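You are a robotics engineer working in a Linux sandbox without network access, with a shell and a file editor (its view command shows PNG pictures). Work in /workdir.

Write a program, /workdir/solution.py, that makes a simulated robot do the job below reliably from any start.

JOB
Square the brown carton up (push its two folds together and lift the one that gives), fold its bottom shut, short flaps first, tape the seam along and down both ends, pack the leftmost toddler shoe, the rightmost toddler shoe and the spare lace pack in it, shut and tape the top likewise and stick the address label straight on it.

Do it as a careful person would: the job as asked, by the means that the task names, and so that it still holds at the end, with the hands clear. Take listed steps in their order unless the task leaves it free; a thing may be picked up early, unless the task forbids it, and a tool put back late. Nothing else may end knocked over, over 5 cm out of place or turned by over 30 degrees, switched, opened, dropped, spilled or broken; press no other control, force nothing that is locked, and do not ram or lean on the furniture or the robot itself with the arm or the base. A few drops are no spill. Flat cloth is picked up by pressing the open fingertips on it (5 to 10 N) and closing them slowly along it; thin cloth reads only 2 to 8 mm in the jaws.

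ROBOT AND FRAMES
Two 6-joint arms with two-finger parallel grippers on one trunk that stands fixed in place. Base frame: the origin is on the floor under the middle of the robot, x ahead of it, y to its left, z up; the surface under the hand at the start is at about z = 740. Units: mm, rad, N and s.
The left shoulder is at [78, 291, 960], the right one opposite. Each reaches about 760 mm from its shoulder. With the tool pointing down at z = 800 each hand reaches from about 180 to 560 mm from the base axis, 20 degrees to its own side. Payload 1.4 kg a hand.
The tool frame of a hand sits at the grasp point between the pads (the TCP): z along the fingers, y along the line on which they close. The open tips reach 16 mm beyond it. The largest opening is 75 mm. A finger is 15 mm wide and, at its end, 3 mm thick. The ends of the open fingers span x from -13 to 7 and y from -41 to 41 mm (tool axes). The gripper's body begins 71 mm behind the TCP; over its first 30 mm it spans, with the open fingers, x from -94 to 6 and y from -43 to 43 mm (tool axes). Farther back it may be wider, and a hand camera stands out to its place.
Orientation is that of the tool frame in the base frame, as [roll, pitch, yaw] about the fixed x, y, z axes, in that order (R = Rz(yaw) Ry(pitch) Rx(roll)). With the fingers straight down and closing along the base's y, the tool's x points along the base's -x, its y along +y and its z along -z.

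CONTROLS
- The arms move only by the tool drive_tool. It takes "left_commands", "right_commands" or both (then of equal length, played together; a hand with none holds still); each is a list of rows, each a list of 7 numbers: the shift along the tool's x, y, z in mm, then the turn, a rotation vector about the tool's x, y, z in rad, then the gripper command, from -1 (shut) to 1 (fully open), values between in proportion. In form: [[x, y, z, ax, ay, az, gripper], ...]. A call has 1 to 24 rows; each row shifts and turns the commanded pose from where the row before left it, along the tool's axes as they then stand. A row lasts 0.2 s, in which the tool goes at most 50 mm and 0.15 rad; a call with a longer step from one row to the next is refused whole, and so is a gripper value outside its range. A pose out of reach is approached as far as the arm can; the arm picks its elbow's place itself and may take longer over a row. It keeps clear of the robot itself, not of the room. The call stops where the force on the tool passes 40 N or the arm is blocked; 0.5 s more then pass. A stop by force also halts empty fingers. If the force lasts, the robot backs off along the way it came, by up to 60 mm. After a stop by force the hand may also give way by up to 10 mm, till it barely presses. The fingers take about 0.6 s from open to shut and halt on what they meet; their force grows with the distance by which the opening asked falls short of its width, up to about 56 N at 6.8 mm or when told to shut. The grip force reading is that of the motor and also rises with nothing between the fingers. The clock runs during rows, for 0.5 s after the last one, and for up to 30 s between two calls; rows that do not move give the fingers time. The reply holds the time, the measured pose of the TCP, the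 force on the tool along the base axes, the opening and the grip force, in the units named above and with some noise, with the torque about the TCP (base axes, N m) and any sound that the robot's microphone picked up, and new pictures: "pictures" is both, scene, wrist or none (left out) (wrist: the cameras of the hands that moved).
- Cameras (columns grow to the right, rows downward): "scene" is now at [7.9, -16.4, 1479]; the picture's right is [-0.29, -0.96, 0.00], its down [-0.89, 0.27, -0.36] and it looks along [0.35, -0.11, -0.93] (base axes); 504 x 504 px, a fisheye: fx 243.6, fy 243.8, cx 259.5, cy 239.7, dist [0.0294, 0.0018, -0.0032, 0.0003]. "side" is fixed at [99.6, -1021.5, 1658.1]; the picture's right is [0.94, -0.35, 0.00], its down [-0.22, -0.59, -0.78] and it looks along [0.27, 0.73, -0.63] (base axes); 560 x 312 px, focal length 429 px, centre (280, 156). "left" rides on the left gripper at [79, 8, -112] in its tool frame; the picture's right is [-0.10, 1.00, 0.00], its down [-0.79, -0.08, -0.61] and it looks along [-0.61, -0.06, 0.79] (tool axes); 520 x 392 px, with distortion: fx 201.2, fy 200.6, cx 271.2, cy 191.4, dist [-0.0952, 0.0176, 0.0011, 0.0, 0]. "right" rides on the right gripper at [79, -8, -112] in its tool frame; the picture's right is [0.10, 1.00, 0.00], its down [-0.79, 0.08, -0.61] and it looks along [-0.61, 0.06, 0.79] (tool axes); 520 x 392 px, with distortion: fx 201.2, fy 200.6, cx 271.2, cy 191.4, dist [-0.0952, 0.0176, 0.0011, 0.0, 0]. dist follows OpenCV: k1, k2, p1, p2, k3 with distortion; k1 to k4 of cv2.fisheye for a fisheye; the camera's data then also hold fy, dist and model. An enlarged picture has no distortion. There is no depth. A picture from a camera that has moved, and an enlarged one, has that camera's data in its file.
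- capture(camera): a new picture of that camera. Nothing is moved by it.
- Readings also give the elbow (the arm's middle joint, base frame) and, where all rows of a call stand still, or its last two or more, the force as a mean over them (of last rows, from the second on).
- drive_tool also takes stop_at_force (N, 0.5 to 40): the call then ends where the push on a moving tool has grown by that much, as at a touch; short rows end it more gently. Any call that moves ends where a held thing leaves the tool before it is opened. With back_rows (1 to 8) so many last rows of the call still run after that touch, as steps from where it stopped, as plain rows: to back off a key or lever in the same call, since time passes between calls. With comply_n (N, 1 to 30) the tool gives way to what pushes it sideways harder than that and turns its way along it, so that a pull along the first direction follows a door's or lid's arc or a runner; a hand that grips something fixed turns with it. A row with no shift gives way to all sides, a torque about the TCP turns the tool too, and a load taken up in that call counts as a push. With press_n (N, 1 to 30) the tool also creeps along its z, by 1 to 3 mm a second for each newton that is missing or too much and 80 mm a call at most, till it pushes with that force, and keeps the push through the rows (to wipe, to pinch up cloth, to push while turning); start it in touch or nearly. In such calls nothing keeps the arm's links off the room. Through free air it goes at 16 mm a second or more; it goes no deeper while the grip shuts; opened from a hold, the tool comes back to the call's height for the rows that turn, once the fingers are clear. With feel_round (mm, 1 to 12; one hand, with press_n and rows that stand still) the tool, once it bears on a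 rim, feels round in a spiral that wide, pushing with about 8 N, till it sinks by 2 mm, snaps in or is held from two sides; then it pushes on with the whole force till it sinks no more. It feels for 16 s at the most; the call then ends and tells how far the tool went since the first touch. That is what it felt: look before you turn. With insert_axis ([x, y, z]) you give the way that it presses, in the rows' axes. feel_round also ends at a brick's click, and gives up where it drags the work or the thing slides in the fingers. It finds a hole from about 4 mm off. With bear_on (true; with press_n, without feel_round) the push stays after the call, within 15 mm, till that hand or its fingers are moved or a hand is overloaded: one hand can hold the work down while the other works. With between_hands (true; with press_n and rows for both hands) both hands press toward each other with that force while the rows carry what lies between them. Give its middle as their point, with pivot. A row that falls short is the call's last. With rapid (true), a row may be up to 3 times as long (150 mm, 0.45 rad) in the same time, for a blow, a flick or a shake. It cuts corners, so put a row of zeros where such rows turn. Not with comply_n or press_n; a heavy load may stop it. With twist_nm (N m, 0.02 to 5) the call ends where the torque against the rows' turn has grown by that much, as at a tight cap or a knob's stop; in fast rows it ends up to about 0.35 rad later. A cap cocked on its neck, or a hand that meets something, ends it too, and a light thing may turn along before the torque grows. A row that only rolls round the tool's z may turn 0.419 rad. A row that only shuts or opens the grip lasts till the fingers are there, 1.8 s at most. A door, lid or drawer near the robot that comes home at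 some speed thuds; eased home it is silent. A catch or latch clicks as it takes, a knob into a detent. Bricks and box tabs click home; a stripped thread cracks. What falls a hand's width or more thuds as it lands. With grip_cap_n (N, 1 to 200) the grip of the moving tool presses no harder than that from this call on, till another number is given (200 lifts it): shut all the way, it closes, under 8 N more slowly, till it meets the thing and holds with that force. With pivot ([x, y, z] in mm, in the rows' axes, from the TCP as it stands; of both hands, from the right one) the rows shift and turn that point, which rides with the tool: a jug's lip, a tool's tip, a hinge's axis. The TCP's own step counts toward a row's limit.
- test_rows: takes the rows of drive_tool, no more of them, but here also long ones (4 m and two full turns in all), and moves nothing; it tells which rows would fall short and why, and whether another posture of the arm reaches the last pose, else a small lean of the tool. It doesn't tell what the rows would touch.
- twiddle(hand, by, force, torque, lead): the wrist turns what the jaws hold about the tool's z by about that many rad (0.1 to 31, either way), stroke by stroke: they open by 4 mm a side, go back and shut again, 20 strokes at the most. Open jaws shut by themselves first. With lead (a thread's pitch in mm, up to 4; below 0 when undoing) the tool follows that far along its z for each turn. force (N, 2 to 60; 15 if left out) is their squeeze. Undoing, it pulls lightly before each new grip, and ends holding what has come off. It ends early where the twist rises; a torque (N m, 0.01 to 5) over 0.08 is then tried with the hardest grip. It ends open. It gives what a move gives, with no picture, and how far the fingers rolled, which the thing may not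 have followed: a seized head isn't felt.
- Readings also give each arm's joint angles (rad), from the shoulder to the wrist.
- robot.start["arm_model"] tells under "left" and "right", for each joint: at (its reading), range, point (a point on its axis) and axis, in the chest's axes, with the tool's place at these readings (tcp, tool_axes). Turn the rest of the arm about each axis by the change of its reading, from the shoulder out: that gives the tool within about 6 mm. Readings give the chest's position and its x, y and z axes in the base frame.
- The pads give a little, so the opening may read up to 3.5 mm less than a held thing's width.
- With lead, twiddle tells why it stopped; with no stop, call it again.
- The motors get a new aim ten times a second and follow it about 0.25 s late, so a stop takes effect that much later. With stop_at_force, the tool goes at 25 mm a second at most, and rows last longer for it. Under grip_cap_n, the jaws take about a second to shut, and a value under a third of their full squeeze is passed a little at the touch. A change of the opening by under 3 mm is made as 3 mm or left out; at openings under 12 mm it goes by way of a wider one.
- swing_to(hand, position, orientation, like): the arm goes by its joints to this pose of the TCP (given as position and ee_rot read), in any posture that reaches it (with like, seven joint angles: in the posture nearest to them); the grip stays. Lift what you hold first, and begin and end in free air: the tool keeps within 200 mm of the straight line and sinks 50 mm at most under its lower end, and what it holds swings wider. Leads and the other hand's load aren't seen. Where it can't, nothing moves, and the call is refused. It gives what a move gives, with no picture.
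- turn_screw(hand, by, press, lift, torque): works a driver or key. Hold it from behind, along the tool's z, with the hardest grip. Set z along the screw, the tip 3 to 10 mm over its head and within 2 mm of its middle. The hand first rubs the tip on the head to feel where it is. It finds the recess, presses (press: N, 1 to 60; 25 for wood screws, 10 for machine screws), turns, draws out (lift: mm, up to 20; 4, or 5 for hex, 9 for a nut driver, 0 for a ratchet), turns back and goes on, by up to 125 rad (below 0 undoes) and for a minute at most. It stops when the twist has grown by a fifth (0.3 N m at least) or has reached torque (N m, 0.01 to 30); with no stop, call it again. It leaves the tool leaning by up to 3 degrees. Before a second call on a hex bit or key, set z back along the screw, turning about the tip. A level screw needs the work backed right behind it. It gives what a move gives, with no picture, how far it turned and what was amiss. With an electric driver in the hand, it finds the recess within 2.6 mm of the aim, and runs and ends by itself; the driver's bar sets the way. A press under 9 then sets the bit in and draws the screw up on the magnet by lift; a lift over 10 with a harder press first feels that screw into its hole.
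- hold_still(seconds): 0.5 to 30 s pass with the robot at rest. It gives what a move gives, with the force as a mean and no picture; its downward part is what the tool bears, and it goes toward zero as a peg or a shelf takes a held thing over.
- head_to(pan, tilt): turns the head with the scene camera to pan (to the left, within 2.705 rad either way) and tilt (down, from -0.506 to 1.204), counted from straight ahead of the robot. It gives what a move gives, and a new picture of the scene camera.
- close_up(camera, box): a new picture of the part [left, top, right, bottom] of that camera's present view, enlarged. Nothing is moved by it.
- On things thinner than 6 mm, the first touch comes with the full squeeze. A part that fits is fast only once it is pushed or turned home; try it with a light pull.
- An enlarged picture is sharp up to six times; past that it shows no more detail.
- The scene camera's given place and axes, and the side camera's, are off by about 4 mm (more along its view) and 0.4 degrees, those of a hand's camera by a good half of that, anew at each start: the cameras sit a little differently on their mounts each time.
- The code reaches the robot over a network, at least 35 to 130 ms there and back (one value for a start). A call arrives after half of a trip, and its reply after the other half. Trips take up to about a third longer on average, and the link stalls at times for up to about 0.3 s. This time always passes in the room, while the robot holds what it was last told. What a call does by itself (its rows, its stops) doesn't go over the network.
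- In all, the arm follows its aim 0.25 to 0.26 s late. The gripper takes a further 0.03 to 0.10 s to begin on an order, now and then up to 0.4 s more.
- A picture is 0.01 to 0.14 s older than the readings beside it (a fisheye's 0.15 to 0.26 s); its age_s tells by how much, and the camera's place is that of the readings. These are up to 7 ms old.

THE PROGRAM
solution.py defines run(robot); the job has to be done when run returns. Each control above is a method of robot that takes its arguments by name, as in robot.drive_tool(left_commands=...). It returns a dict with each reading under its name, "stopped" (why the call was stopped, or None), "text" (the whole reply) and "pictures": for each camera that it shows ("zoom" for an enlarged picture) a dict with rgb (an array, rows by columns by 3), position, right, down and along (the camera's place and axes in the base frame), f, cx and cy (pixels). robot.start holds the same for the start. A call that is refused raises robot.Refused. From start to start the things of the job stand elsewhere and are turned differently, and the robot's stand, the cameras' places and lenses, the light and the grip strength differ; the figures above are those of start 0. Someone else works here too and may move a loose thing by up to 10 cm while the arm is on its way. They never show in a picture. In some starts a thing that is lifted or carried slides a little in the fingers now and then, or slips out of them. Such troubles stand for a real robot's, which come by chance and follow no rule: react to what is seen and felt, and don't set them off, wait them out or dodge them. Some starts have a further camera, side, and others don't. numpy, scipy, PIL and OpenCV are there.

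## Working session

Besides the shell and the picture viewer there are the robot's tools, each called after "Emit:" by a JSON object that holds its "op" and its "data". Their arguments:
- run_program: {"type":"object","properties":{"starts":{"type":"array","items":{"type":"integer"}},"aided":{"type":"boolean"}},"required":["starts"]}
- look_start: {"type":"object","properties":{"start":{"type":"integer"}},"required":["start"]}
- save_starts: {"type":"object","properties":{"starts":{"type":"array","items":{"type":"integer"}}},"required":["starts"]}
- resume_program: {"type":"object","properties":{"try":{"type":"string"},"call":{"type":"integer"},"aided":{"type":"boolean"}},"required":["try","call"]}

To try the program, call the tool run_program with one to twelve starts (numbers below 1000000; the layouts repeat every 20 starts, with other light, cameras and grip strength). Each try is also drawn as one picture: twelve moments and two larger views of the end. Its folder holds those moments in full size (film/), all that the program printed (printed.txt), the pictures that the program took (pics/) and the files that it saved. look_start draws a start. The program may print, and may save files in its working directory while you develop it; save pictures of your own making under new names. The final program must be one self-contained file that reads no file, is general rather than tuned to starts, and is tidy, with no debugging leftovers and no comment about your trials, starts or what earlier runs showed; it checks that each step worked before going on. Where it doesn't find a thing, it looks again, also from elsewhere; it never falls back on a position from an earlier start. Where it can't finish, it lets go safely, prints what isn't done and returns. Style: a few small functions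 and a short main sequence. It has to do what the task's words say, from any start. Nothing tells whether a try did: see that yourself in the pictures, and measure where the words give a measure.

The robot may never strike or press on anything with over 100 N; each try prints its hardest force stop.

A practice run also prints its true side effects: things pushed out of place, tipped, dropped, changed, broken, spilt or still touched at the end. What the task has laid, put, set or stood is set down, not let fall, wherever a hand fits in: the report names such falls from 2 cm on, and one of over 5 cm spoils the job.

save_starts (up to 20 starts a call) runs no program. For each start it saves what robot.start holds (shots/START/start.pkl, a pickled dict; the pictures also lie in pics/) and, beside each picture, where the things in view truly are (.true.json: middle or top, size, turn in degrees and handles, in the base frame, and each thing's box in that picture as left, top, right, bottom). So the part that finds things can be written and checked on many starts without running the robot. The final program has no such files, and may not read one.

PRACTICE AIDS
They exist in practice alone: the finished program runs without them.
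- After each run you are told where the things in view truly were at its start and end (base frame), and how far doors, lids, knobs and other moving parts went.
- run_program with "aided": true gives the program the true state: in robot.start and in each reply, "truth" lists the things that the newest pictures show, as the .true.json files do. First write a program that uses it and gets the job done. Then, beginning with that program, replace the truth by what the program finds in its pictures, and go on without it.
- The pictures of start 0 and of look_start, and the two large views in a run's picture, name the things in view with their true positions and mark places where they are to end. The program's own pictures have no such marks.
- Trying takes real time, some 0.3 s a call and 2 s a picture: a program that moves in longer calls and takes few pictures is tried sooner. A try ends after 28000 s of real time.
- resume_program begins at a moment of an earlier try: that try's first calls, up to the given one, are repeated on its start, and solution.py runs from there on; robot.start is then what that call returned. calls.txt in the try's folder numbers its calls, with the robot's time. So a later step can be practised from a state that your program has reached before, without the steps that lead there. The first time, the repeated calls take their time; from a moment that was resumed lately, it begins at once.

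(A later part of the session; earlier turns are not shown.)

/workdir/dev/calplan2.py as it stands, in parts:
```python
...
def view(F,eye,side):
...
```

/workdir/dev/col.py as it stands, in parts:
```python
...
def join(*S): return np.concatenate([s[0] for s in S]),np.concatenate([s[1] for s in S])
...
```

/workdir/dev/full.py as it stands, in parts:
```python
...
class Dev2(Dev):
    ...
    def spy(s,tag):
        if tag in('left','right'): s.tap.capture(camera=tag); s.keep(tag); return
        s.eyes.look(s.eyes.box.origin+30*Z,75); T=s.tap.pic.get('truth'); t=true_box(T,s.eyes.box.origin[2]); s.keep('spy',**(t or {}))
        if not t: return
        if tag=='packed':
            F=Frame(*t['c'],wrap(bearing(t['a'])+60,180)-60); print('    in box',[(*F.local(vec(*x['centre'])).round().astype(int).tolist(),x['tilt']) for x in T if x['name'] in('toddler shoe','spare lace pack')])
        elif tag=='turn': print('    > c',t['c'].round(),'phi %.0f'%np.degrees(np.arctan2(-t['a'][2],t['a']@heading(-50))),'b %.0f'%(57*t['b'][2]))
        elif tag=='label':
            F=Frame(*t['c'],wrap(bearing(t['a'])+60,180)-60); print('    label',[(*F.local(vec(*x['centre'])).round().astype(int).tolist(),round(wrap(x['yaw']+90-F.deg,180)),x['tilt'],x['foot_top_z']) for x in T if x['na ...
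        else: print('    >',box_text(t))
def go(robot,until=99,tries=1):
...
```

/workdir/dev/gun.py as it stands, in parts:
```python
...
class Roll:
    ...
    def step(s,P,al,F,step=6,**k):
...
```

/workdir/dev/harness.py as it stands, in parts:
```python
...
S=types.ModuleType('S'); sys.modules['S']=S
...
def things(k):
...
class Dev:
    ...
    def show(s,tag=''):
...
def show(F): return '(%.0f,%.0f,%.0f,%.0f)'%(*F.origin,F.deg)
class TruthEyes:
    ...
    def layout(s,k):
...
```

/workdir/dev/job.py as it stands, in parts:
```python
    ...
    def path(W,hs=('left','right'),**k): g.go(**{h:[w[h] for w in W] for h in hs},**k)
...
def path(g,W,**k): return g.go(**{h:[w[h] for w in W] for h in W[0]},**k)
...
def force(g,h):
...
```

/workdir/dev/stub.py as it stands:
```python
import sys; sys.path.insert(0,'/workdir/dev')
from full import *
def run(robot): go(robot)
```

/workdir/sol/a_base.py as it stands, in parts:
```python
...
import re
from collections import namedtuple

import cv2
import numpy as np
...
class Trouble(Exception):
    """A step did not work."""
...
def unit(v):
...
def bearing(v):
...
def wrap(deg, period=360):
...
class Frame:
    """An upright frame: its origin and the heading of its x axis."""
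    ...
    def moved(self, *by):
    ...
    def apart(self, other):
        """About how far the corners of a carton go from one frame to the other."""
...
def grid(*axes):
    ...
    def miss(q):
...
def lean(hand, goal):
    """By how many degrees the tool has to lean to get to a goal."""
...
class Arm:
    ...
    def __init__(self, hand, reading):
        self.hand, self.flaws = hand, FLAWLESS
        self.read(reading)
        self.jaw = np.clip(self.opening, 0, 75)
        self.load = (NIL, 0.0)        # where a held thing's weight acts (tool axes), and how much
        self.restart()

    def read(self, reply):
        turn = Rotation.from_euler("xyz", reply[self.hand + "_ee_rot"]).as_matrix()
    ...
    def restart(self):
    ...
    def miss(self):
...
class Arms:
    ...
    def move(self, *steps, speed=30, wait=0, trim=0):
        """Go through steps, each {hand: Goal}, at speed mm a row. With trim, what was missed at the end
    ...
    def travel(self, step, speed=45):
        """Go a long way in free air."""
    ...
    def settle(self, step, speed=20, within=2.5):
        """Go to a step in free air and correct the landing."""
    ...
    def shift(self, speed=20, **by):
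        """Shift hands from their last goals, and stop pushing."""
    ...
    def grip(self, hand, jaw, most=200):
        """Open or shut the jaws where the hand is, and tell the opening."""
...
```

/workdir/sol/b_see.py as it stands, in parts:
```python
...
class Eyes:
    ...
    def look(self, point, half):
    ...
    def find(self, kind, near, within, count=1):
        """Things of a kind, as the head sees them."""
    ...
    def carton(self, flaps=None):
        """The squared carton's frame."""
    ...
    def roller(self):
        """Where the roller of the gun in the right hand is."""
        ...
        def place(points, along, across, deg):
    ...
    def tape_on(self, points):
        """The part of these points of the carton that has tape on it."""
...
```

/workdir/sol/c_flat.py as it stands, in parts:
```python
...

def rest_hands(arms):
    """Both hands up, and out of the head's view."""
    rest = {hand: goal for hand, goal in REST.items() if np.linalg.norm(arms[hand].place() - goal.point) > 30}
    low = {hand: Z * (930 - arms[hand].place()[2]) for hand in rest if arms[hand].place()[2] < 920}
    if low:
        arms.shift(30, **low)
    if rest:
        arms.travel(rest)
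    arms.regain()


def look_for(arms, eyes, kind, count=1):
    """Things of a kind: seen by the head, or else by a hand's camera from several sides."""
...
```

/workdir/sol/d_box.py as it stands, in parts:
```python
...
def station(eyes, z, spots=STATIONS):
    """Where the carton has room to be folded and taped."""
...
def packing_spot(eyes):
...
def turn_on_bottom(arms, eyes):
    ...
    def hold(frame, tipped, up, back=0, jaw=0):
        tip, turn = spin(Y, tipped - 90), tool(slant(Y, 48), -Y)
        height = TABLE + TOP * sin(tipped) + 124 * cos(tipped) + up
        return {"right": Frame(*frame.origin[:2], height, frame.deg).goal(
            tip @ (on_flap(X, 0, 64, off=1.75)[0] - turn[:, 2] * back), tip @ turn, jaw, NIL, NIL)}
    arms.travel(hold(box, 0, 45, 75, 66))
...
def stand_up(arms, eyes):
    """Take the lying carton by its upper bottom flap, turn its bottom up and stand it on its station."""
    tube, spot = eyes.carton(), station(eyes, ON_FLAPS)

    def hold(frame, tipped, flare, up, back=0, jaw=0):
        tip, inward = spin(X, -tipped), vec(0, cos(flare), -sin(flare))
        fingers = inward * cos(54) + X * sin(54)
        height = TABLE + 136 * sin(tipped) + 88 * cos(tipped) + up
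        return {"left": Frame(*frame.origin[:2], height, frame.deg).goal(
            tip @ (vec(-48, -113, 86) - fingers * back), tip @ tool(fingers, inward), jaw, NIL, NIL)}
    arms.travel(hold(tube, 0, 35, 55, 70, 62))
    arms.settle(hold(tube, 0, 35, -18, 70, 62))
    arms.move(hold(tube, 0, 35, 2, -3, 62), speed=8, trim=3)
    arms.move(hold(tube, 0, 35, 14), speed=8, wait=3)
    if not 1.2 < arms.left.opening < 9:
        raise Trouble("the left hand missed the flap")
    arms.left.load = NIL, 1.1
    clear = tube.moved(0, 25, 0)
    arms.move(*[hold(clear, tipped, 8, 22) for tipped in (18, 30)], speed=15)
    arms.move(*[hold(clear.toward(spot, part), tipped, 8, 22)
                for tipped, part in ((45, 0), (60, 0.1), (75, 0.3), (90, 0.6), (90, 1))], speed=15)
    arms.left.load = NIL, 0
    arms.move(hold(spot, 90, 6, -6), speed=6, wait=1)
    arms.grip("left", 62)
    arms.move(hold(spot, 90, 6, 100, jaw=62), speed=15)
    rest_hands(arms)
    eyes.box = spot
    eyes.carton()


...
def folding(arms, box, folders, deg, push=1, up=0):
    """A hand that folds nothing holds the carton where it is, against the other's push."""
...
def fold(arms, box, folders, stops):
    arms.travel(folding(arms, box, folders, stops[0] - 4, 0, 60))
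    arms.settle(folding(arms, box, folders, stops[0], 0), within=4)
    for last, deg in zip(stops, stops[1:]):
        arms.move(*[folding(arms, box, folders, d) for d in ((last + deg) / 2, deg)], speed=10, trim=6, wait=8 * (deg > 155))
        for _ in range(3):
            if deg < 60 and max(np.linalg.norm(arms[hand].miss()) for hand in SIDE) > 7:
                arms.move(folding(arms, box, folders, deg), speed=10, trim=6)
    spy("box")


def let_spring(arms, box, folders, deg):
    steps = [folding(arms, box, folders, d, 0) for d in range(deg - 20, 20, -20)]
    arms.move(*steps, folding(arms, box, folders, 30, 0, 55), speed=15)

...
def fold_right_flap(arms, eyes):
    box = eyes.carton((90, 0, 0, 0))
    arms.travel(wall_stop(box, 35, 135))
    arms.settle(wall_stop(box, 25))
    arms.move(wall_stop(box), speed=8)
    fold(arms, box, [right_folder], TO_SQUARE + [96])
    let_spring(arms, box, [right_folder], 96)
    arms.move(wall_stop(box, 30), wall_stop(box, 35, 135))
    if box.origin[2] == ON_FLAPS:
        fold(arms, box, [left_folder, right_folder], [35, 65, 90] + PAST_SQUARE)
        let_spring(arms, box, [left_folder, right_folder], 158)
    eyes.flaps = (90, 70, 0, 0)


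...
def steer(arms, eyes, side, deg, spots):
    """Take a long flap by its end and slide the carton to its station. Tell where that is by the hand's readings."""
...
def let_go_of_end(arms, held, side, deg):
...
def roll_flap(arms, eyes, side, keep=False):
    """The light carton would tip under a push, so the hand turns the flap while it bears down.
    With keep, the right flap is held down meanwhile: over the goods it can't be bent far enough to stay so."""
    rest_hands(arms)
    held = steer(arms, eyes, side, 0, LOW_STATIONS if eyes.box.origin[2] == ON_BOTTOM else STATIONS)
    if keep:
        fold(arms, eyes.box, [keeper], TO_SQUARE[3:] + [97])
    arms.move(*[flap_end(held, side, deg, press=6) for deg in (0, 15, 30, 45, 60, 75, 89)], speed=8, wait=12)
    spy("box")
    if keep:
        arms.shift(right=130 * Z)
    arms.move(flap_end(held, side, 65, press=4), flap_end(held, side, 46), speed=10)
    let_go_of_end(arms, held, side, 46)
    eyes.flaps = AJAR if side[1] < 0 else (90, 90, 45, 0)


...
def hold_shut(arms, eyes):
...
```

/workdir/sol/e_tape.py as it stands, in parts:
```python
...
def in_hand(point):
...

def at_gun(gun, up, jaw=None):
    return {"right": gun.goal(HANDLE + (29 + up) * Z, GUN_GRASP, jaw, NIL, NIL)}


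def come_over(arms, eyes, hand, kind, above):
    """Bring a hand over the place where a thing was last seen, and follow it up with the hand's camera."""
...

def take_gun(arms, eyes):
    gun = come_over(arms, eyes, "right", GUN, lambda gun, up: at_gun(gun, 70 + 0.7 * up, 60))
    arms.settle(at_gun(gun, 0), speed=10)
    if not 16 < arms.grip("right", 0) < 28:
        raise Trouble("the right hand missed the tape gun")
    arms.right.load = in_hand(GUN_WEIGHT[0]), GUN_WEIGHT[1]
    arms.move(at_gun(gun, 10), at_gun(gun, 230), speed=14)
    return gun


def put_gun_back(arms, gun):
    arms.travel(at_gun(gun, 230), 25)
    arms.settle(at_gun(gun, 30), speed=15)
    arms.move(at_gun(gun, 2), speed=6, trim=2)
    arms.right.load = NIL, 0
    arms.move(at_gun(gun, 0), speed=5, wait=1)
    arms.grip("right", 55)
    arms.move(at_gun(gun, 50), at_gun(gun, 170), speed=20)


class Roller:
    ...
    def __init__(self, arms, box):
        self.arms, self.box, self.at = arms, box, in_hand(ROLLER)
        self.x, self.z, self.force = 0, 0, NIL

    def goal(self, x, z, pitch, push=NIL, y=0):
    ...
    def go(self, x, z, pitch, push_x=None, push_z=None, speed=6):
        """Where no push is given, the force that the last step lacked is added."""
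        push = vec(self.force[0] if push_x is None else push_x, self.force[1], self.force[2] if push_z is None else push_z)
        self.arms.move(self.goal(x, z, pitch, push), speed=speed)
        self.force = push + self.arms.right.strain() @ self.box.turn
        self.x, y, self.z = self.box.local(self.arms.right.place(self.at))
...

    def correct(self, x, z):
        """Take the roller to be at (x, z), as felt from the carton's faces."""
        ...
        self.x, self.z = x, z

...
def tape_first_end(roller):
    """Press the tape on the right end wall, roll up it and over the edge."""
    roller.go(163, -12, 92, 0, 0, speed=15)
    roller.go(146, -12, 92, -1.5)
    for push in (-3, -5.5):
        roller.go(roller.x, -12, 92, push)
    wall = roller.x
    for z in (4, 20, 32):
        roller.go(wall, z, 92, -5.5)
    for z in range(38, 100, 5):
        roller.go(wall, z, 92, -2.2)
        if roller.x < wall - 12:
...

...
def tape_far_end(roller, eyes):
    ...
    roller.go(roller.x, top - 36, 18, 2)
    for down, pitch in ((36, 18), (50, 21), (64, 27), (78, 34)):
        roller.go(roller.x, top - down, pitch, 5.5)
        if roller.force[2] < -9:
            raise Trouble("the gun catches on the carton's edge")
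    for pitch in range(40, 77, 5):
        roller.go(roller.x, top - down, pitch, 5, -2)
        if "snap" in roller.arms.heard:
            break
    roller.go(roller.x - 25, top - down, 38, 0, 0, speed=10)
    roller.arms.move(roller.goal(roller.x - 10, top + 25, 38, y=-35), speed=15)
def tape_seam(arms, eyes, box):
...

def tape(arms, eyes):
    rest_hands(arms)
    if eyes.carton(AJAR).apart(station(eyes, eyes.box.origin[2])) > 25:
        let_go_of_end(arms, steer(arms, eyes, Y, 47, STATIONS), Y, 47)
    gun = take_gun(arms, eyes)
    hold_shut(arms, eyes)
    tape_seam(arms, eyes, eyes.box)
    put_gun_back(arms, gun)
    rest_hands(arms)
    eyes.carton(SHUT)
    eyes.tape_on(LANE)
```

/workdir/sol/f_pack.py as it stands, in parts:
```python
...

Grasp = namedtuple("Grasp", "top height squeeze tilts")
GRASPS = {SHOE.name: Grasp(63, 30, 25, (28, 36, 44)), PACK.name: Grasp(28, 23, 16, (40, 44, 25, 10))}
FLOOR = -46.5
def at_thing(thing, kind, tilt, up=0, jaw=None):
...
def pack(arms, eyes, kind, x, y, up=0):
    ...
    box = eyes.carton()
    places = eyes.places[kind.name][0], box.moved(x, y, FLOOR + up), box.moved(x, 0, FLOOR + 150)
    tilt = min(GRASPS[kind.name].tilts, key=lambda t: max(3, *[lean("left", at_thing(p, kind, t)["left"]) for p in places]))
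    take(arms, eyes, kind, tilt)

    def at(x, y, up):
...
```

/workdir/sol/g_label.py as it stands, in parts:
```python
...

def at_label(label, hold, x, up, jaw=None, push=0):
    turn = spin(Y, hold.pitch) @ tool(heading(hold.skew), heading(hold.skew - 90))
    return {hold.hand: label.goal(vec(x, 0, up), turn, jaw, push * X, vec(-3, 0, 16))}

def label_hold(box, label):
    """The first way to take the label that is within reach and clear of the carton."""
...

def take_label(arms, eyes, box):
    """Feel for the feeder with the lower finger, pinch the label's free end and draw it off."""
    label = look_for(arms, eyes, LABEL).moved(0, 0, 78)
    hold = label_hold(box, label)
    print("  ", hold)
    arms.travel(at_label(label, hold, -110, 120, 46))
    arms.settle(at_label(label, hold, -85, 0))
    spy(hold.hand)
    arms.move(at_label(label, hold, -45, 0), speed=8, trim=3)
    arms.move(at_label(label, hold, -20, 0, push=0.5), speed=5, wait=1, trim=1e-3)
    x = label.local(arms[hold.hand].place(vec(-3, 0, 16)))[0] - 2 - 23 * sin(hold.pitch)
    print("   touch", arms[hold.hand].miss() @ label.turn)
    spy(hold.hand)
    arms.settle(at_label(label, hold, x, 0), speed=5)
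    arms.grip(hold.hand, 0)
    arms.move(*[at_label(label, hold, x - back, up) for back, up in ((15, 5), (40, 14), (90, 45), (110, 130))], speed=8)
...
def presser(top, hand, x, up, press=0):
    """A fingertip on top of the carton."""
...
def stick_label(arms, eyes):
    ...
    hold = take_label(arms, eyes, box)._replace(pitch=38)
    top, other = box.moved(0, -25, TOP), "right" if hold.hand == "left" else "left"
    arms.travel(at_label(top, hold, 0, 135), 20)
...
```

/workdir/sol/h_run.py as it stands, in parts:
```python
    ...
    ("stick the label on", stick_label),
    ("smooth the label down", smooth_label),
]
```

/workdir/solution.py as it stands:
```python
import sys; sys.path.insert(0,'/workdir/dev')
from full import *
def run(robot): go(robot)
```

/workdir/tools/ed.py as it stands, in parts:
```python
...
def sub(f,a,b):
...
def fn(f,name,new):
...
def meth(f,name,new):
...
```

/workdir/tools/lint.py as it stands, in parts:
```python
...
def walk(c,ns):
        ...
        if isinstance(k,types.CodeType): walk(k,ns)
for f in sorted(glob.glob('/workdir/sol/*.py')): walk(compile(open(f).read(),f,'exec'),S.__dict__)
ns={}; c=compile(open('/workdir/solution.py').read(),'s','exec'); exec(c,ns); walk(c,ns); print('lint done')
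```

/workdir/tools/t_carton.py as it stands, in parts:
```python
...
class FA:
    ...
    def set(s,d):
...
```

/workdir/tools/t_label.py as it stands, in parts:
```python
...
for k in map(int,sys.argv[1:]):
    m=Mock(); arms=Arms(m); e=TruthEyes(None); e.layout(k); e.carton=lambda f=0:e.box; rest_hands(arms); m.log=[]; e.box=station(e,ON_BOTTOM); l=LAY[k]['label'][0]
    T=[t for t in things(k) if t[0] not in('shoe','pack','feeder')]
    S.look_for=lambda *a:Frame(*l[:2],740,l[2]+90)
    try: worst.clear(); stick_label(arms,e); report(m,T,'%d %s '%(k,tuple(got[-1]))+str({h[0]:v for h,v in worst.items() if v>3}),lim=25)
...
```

```bash
cd /workdir; cat tools/ed.py tools/lint.py; tools/e <<'E'
meth(A,'bear','')
sub(A,"""        self.restart()

    def read""","""        self.source = None            # the goal at which it was taken
        self.restart()

    def read""")
fn(T,'take_gun','''def take_gun(arms, eyes):
    gun = come_over(arms, eyes, "right", GUN, lambda gun, up: at_gun(gun, 70 + 0.7 * up, 60))
    arms.settle(at_gun(gun, 0), speed=10)
    if not 16 < arms.grip("right", 0) < 28:
        raise Trouble("the right hand missed the tape gun")
    arms.right.load, arms.right.source = (in_hand(GUN_WEIGHT[0]), GUN_WEIGHT[1]), arms.right.source or arms.right.goal
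    arms.move(at_gun(gun, 10), at_gun(gun, 230), speed=14)
''')
fn(T,'put_gun_back','''def put_back(arms, hand):
    """Set what a hand carries down where it was taken."""
    arm = arms[hand]

    def over(up):
        return {hand: arm.source._replace(point=arm.source.point + up * Z)}
    arms.travel(over(230 if hand == "right" else 150), 25)
    arms.settle(over(30), speed=15)
    arms.move(over(2), speed=6, trim=2)
    arm.load = NIL, 0
    arms.move(over(0), speed=5, wait=1)
    arms.grip(hand, min(75, arm.opening + 33))
    arms.move(over(50), over(170), speed=20)
    arm.source = None
''')
sub(T,'''    roller.go(163, -12, 92, 0, 0, speed=15)
    roller.go(146, -12, 92, -1.5)
    for push in (-3, -5.5):
        roller.go(roller.x, -12, 92, push)
    wall = roller.x
    for z in (4, 20, 32):
        roller.go(wall, z, 92, -5.5)
''','''    roller.go(163, 0, 92, 0, 0, speed=15)
    roller.go(146, 0, 92, -1.5)
    for push in (-3, -5.5):
        roller.go(roller.x, 0, 92, push)
    wall = roller.x
    for z in (8, 20, 32):
        roller.go(wall, z, 92, -6)
    roller.listen("right")
''')
sub(T,'''    for down, pitch in ((36, 18), (50, 21), (64, 27), (78, 34)):
        roller.go(roller.x, top - down, pitch, 5.5)
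        if roller.force[2] < -9:
            raise Trouble("the gun catches on the carton's edge")
    for pitch in range(40, 77, 5):
        roller.go(roller.x, top - down, pitch, 5, -2)
        if "snap" in roller.arms.heard:
            break
''','''    roller.heard = ""
    for down, pitch in ((36, 18), (46, 20), (55, 23), (62, 27)):
        roller.go(roller.x, top - down, pitch, 5.5)
        if roller.force[2] < -9:
            raise Trouble("the gun catches on the carton's edge")
    for pitch in range(35, 66, 6):
        roller.go(roller.x, top - down, pitch, 5)
        if "snap" in roller.arms.heard:
            break
    roller.listen("left")
''')
sub(T,'''self.x, self.z, self.force = 0, 0, NIL''','''self.x, self.z, self.force, self.heard = 0, 0, NIL, ""''')
sub(T,'''        self.force = push + self.arms''','''        self.heard += self.arms.heard
        self.force = push + self.arms''')
sub(T,'''    def correct(self''','''    def listen(self, end):
        if "rip" not in self.heard:
            raise Trouble(f"no tape ran off at the carton's {end} end")

    def correct(self''')
fn(T,'tape','''def tape(arms, eyes):
    if eyes.carton().apart(station(eyes, eyes.box.origin[2])) > 25 and eyes.flaps == AJAR:
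        let_go_of_end(arms, steer(arms, eyes, Y, 47, STATIONS), Y, 47)
    take_gun(arms, eyes)
    hold_shut(arms, eyes)
    tape_seam(arms, eyes, eyes.box)
    put_back(arms, "right")
    rest_hands(arms)
    eyes.carton(SHUT)
    if eyes.tape_on(LANE) < 0.95:
        raise Trouble("the tape doesn't cover the seam")
''')
sub(D,'''    rest_hands(arms)
    held = steer''','''    held = steer''')
sub(D,'''    eyes.flaps = (90, 70, 0, 0)''','''    rest_hands(arms)
    eyes.flaps = (90, 70, 0, 0)''')
sub(D,'''    eyes.flaps = AJAR if''','''    rest_hands(arms)
    eyes.flaps = AJAR if''')
sub(D,'''                arms.move(folding(arms, box, folders, deg), speed=10, trim=6)
''','''                arms.move(folding(arms, box, folders, deg), speed=10, trim=6)
        log("fold", deg, *[(h[0], (arms[h].miss() @ box.turn).round(), ((arms[h].goal.push + arms[h].trim) @ box.turn).round(1)) for h in SIDE])
''')
sub(D,'''    spy("box")
    if keep:''','''    spy("box")
    log("roll", arms.left.miss() @ held.turn, arms.left.opening)
    if keep:''')
fn(P,'take','''def best_tilt(kind, *places):
    """The tilt of the left hand that suits these places of a thing best, and how far it still has to lean."""
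    return min((max(3, *[lean("left", at_thing(place, kind, tilt)["left"]) for place in places]), rank, tilt)
               for rank, tilt in enumerate(GRASPS[kind.name].tilts))[::-2]


def take(arms, eyes, kind, tilt, off=NIL):
    """Grip the leftmost thing of a kind, so far off its middle."""
    def above(thing, up):
        return at_thing(thing.moved(*off - tilt * X), kind, tilt, 72 + up, 75)
    thing = come_over(arms, eyes, "left", kind, above)
    arms.move(at_thing(thing.moved(*off), kind, tilt), speed=10, trim=2)
    if not 30 < arms.grip("left", 0, GRASPS[kind.name].squeeze) < 58:
        raise Trouble(f"the left hand missed the {kind.name}")
    return unit((SHOULDER["left"] - thing.origin) * [1, 1, 0])


def fetch(arms, eyes, kind):
    """Take a far thing by its near end and draw it into reach."""
    nearer = take(arms, eyes, kind, 48, GRASPS[kind.name].end)
    arms.shift(10, left=45 * nearer + 6 * Z)
    arms.shift(6, left=-6 * Z)
    arms.grip("left", 70)
    arms.shift(20, left=30 * nearer + 90 * Z)
    rest_hands(arms)
    look_for(arms, eyes, kind, len(eyes.places[kind.name]))
''')
sub(P,'''Grasp = namedtuple("Grasp", "top height squeeze tilts")
GRASPS = {SHOE.name: Grasp(63, 30, 25, (28, 36, 44)), PACK.name: Grasp(28, 23, 16, (40, 44, 25, 10))}''',
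'''Grasp = namedtuple("Grasp", "height squeeze tilts end")
GRASPS = {SHOE.name: Grasp(30, 25, (28, 36, 44), vec(-40, 0, 12)), PACK.name: Grasp(23, 16, (40, 44, 25, 10), vec(-22, 0, 0))}''')
sub(P,'''    places = eyes.places[kind.name][0], box.moved(x, y, FLOOR + up), box.moved(x, 0, FLOOR + 150)
    tilt = min(GRASPS[kind.name].tilts, key=lambda t: max(3, *[lean("left", at_thing(p, kind, t)["left"]) for p in places]))
    take(arms, eyes, kind, tilt)
''','''    for _ in range(3):
        if best_tilt(kind, eyes.places[kind.name][0])[1] > 12:
            fetch(arms, eyes, kind)
    tilt = best_tilt(kind, eyes.places[kind.name][0], box.moved(x, y, FLOOR + up), box.moved(x, 0, FLOOR + 150))[0]
    nearer = take(arms, eyes, kind, tilt)
    arms.left.load, arms.left.source = (NIL, 0.8), arms.left.goal
    arms.shift(15, left=70 * Z)
    arms.shift(25, left=145 * Z + 70 * nearer)
''')
sub(P,'''    arms.left.load = NIL, 0
    arms.grip''','''    if arms.left.opening < 20 or arms.left.miss()[2] < -22:
        raise Trouble(f"the {kind.name} hasn't gone into the carton")
    log("pack", tilt, arms.left.opening, arms.left.miss())
    arms.left.load, arms.left.source = (NIL, 0), None
    arms.grip''')
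fn(G,'take_label','''def take_label(arms, eyes, box):
    """Pinch the label's free end and draw it off the feeder."""
    label = look_for(arms, eyes, LABEL).moved(0, 0, 77)
    hold = label_hold(box, label)
    print("  ", hold)
    arms.travel(at_label(label, hold, -110, 120, 46))
    arms.settle(at_label(label, hold, -85, 0))
    arms.settle(at_label(label, hold, -28, 0), speed=8)
    spy(hold.hand)
    arms.grip(hold.hand, 0)
    arms.move(*[at_label(label, hold, x, up) for x, up in ((-43, 5), (-68, 14), (-118, 45), (-138, 130))], speed=8)
    if eyes.find(LABEL, label.origin, 40):
        raise Trouble("the label is still on the feeder")
    return hold
''')
sub(G,', jaw=None, push=0):',', jaw=None):')
sub(G,'jaw, push * X,','jaw, NIL,')
sub(G,'box.moved(0, -25, TOP)','box.moved(0, -42, TOP)')
fn(G,'smooth_label','''def press_label(arms, eyes):
    """Dab the label down all over; a stroke would drag the carton along."""
    box = eyes.carton()
    found = eyes.find(STUCK, box.origin, 90)
    if not found:
        raise Trouble("the label isn't on the carton")
    arms.travel(presser(found[0], "right", 40, 2 * TOP + 60))
    for x, y in grid([40, 0, -40], [-22, 0, 22]):
        strip = found[0].moved(0, y, 2 * TOP)
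        arms.move(*[presser(strip, "right", x, *step) for step in ((18,), (0,), (0, 5), (0,), (18,))], speed=10)
    rest_hands(arms)
    spy("label")
    if abs(wrap(found[0].deg - box.deg, 180)) > 10:
        raise Trouble("the label is askew")
''')
sub(H,'("smooth the label down", smooth_label),\n]','''("press the label down", press_label),
]


def let_go(arms):
    """Put back what is carried, let go of the rest and draw the hands away."""
    for arm in (arms.left, arms.right):
        arm.goal = Goal(arm.place(), arm.turn)
        if arm.source and arm.opening > 12 > arm.jaw:
            arms.shift(15, **{arm.hand: Z * max(0, TABLE + 250 - arm.tcp[2])})
            put_back(arms, arm.hand)
        else:
            arm.load = NIL, 0
            arms.shift(10, **{arm.hand: NIL})
            arms.grip(arm.hand, min(75, arm.opening + 25))
            arms.shift(15, **{arm.hand: 20 * Z - 50 * arm.turn[:, 2]})
            rest_hands(arms, [arm.hand])
    rest_hands(arms)


def attempt(arms, eyes, step, *arguments):
    for tries_left in (2, 1, 0):
        try:
            return step(arms, eyes, *arguments)
        except Trouble as trouble:
            print("Trouble:", trouble)
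            spy("box")
            for _ in range(3):
                with suppress(Trouble):
                    let_go(arms)
                    break
            if not tries_left:
                raise


def run(robot):
    arms = Arms(robot)
    eyes = Eyes(arms)
    for done, (_, *step) in enumerate(STEPS):
        try:
            attempt(arms, eyes, *step)
        except Trouble:
            print("Not done:", "; ".join(name for name, *_ in STEPS[done:]))
            return
    print("The carton is packed, taped and labelled.")''')
sub(A,'from collections import namedtuple\n','from collections import namedtuple\nfrom contextlib import suppress\n')
sub(C,'''def rest_hands(arms):
    """Both hands up, and out of the head's view."""
    rest = {hand: goal for hand, goal in REST.items() if np.linalg.norm(arms[hand].place() - goal.point) > 30}''','''def rest_hands(arms, hands=SIDE):
    """Hands up, and out of the head's view."""
    rest = {hand: REST[hand] for hand in hands if np.linalg.norm(arms[hand].place() - REST[hand].point) > 30}''')
sub('dev/full.py',"        s.eyes.look(s.eyes.box.origin+30*Z,75)","        if not s.eyes.box: return\n        s.eyes.look(s.eyes.box.origin+30*Z,75)")
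E
cat > tools/build.py <<'E'
"join sol/*.py into one file without the dev calls"
import ast,glob,re,sys
src=''.join(open(f).read() for f in sorted(glob.glob('/workdir/sol/*.py'))); L=src.split('\n'); drop=set()
for n in ast.walk(ast.parse(src)):
    if isinstance(n,ast.FunctionDef) and n.name in('spy','seen','log'): drop|=set(range(n.lineno-1,n.end_lineno))
    if isinstance(n,ast.Expr) and isinstance(n.value,ast.Call) and isinstance(n.value.func,ast.Name):
        f=n.value.func.id
        if f in('spy','seen','log') or f=='print' and L[n.lineno-1].strip().startswith('print(" '): drop|=set(range(n.lineno-1,n.end_lineno))
out=re.sub(r'\n{4,}','\n\n\n','\n'.join(l for i,l in enumerate(L) if i not in drop)).rstrip()+'\n'; ast.parse(out)
open(sys.argv[1] if len(sys.argv)>1 else '/workdir/solution.py','w').write(out); print(len(out.split('\n')),'lines')
E
python3 tools/build.py /tmp/final.py; python3 tools/t_label.py $(seq 0 19)
```

```text
import re
def sub(f,a,b):
    f='/workdir/'+f; s=open(f).read(); assert s.count(a)>=1,(f,a); open(f,'w').write(s.replace(a,b))
def fn(f,name,new):
    "replace a top-level def"
    import re
    f='/workdir/'+f; s=open(f).read(); m=re.search(r'^def %s\(.*?(?=^\S|\Z)'%name,s[:],re.S|re.M)
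    i=m.start(); j=re.compile(r'\n\n\n|\Z').search(s,i).start()
    open(f,'w').write(s[:i]+new.strip('\n')+s[j:] if new else s[:i]+s[j+3:])
A,B,C,D,T,P,G,H=['sol/'+x+'.py' for x in 'a_base b_see c_flat d_box e_tape f_pack g_label h_run'.split()]
def meth(f,name,new):
    f='/workdir/'+f; s=open(f).read(); m=re.search(r'^    def %s\('%name,s,re.M); i=m.start(); j=re.compile(r'\n\n    def |\n\n\n|\Z').search(s,i).start()
    open(f,'w').write(s[:i]+new.rstrip('\n')+s[j:] if new else s[:i-2]+s[j:])
import sys; sys.path.insert(0,'/workdir/dev')
from full import *
import dis,builtins,types,full
def walk(c,ns):
    for i in dis.get_instructions(c):
        if i.opname=='LOAD_GLOBAL' and i.argval not in ns and not hasattr(builtins,i.argval): print('UNDEFINED',i.argval,'in',c.co_name)
    for k in c.co_consts:
        if isinstance(k,types.CodeType): walk(k,ns)
for f in sorted(glob.glob('/workdir/sol/*.py')): walk(compile(open(f).read(),f,'exec'),S.__dict__)
ns={}; c=compile(open('/workdir/solution.py').read(),'s','exec'); exec(c,ns); walk(c,ns); print('lint done')
lint done
1589 linesTraceback (most recent call last):
  File "/workdir/tools/t_label.py", line 18, in <module>
    try: worst.clear(); stick_label(arms,e); report(m,T,'%d %s '%(k,tuple(got[-1]))+str({h[0]:v for h,v in worst.items() if v>3}),lim=25)
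                        ~~~~~~~~~~~^^^^^^^^
  File "/workdir/sol/g_label.py", line 53, in stick_label
    hold = take_label(arms, eyes, box)._replace(pitch=38)
           ~~~~~~~~~~^^^^^^^^^^^^^^^^^
  File "/workdir/sol/g_label.py", line 39, in take_label
    if eyes.find(LABEL, label.origin, 40):
       ^^^^^^^^^
AttributeError: 'TruthEyes' object has no attribute 'find'
```

```bash
cd /workdir; tools/e <<'E'
sub(G,'''    if eyes.find(LABEL, label.origin, 40):
        raise Trouble("the label is still on the feeder")
''','')
sub(G,'''    rest_hands(arms)
    spy("label")


def press_label''','''    rest_hands(arms)
    spy("label")
    stuck_label(eyes)


def stuck_label(eyes):
    for label in eyes.find(STUCK, eyes.carton().origin, 90):
        return label
    raise Trouble("the label isn't on the carton")


def press_label''')
fn(G,'press_label','''def press_label(arms, eyes):
    """Dab the label down all over; a stroke would drag the carton along."""
    label = stuck_label(eyes).moved(0, 0, 2 * TOP)
    arms.travel(presser(label, "right", 40, 60))
    for x, y in grid([40, 0, -40], [-22, 0, 22]):
        arms.move(*[presser(label.moved(0, y, 0), "right", x, up, press)
                    for up, press in ((18, 0), (0, 0), (0, 5), (0, 0), (18, 0))], speed=10)
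    rest_hands(arms)
    spy("label")
    if abs(wrap(stuck_label(eyes).deg - eyes.box.deg, 180)) > 10:
        raise Trouble("the label is askew")
''')
E
python3 tools/t_label.py $(seq 0 19); cat > tools/t_pack.py <<'E'
import sys; sys.path.insert(0,'/workdir/dev')
from mock import *
for k in map(int,sys.argv[1:]):
    e=TruthEyes(None); e.layout(k); box=packing_spot(e); o=[]
    for (n,p,s),(kind,x,y,up) in zip(things(k),((SHOE,45,36,0),(SHOE,45,-36,0),(PACK,72,0,42))):
        u=bearing(vec(*p[:2],0)-SHOULDER['left']); F=Frame(*p[:2],740,u+wrap(p[2]+90*(n=='shoe')-u,180))
        t,l=best_tilt(kind,F); t2,l2=best_tilt(kind,F,box.moved(x,y,FLOOR+up),box.moved(x,0,FLOOR+150))
        o.append('%d/%d %d/%d'%(t,l,t2,l2)+(' fetch %d'%lean('left',at_thing(F.moved(*GRASPS[kind.name].end),kind,48)['left']) if l>12 else ''))
    print(k,show(box),' | '.join(o))
E
python3 tools/t_pack.py $(seq 0 19)
```

```text
lint done
0 (357,-108,794,-48) 28/3 28/3 | 28/3 28/3 | 40/3 40/3
1 (383,-128,794,-48) 28/3 36/3 | 28/3 36/3 | 40/3 40/3
2 (325,-204,794,-58) 28/3 36/3 | 28/3 36/3 | 40/3 44/3
3 (383,-128,794,-48) 28/3 36/3 | 28/3 36/3 | 40/3 40/3
4 (372,-138,794,-48) 36/3 36/3 | 28/3 36/3 | 40/3 40/3
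5 (325,-204,794,-58) 28/3 36/3 | 28/3 36/3 | 40/3 44/3
6 (354,-165,794,-51) 28/3 36/3 | 28/3 36/3 | 40/3 40/3
7 (383,-128,794,-48) 28/3 36/3 | 28/3 36/3 | 40/3 40/3
8 (338,-196,794,-58) 44/3 44/3 | 36/3 36/3 | 40/3 44/3
9 (354,-165,794,-51) 44/18 44/18 fetch 5 | 44/5 44/5 | 40/3 40/3
10 (402,-59,794,-41) 28/3 28/3 | 28/3 28/3 | 40/3 40/3
11 (350,-178,794,-55) 44/3 44/3 | 36/3 36/3 | 40/3 40/3
12 (383,-128,794,-48) 44/32 44/32 fetch 19 | 44/3 44/3 | 40/3 40/3
13 (402,-59,794,-41) 28/3 28/3 | 28/3 28/3 | 10/10 25/15
14 (402,-59,794,-41) 28/3 28/3 | 28/3 28/3 | 40/3 40/3
15 (383,-128,794,-48) 28/3 36/3 | 28/3 36/3 | 40/3 40/3
16 (343,-69,794,-44) 28/3 28/3 | 28/3 28/3 | 40/3 40/3
17 (383,-128,794,-48) 28/3 36/3 | 28/3 36/3 | 40/3 40/3
18 (375,-36,794,-44) 28/3 28/3 | 28/3 28/3 | 40/3 40/3
19 (374,-112,794,-45) 28/3 28/3 | 28/3 28/3 | 40/3 40/3Traceback (most recent call last):
  File "/workdir/tools/t_label.py", line 18, in <module>
    try: worst.clear(); stick_label(arms,e); report(m,T,'%d %s '%(k,tuple(got[-1]))+str({h[0]:v for h,v in worst.items() if v>3}),lim=25)
                        ~~~~~~~~~~~^^^^^^^^
  File "/workdir/sol/g_label.py", line 69, in stick_label
    stuck_label(eyes)
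    ~~~~~~~~~~~^^^^^^
  File "/workdir/sol/g_label.py", line 73, in stuck_label
    for label in eyes.find(STUCK, eyes.carton().origin, 90):
                 ^^^^^^^^^
AttributeError: 'TruthEyes' object has no attribute 'find'
```

```bash
cd /workdir; sed -i 's/^    S.look_for=/    S.stuck_label=lambda e:e.box.moved(0,-42,-TOP); S.look_for=/; s/stick_label(arms,e);/stick_label(arms,e); press_label(arms,e);/' tools/t_label.py; python3 tools/t_label.py $(seq 0 19); cat > solution.py <<'E'
import sys; sys.path.insert(0,'/workdir/dev')
from full import *
def run(robot): go(robot,tries=3)
E
cp solution.py dev/stub.py
```

```text
0 ('left', 0, 15) {} hands 8@10 ql 19@16
1 ('left', 0, 15) {} hands 8@11 ql 19@17
2 ('left', -15, 15) {} hands 8@10 ql 19@16
3 ('left', 0, 15) {} hands 8@10 ql 19@16
4 ('left', 0, 15) {} hands 8@10 ql 19@16
5 ('left', -15, 15) {} hands 8@10 ql 19@16
6 ('left', -15, 34) {} hands 8@10 ql 19@16
7 ('left', 0, 15) {} hands 8@10 ql 19@16
8 ('right', 15, 15) {'l': 18} hands -3@8 ql 19@10
9 ('right', 45, 34) {'r': 17, 'l': 13} ql 19@8 qr 19@4 plate 24@12
10 ('left', 0, 15) {} hands 8@10 ql 19@16
11 ('left', 15, 15) {} hands 8@10 ql 19@16
12 ('right', 30, 15) {'l': 11} ql 19@8
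13 ('left', -15, 24) {} hands 8@10 ql 19@16
14 ('left', 0, 34) {} hands 8@10 ql 19@16
15 ('left', -15, 34) {} hands 8@10 ql 19@16
16 ('left', -15, 15) {} hands 8@10 ql 19@16
17 ('left', 0, 15) {} hands 8@10 ql 19@16
18 ('left', 0, 15) {} hands 8@11 ql 19@17
19 ('left', 0, 15) {} hands 8@10 ql 19@16
```

```bash
cd /workdir; cat >> dev/full.py <<'E'
import builtins,harness
def print(*a,**k):
    if a and str(a[0]).lower().startswith(('trouble','not done')): builtins.print(*a)
    with open('log.txt','a') as f: builtins.print(*a,file=f)
def hush(): S.print=harness.print=print; S.log=lambda *a:print('#',*a)
if 'solution.py' not in os.listdir('.') or os.getcwd()=='/workdir': print=builtins.print
else: hush()
E
python3 tools/lint.py
```

```text
lint done
```

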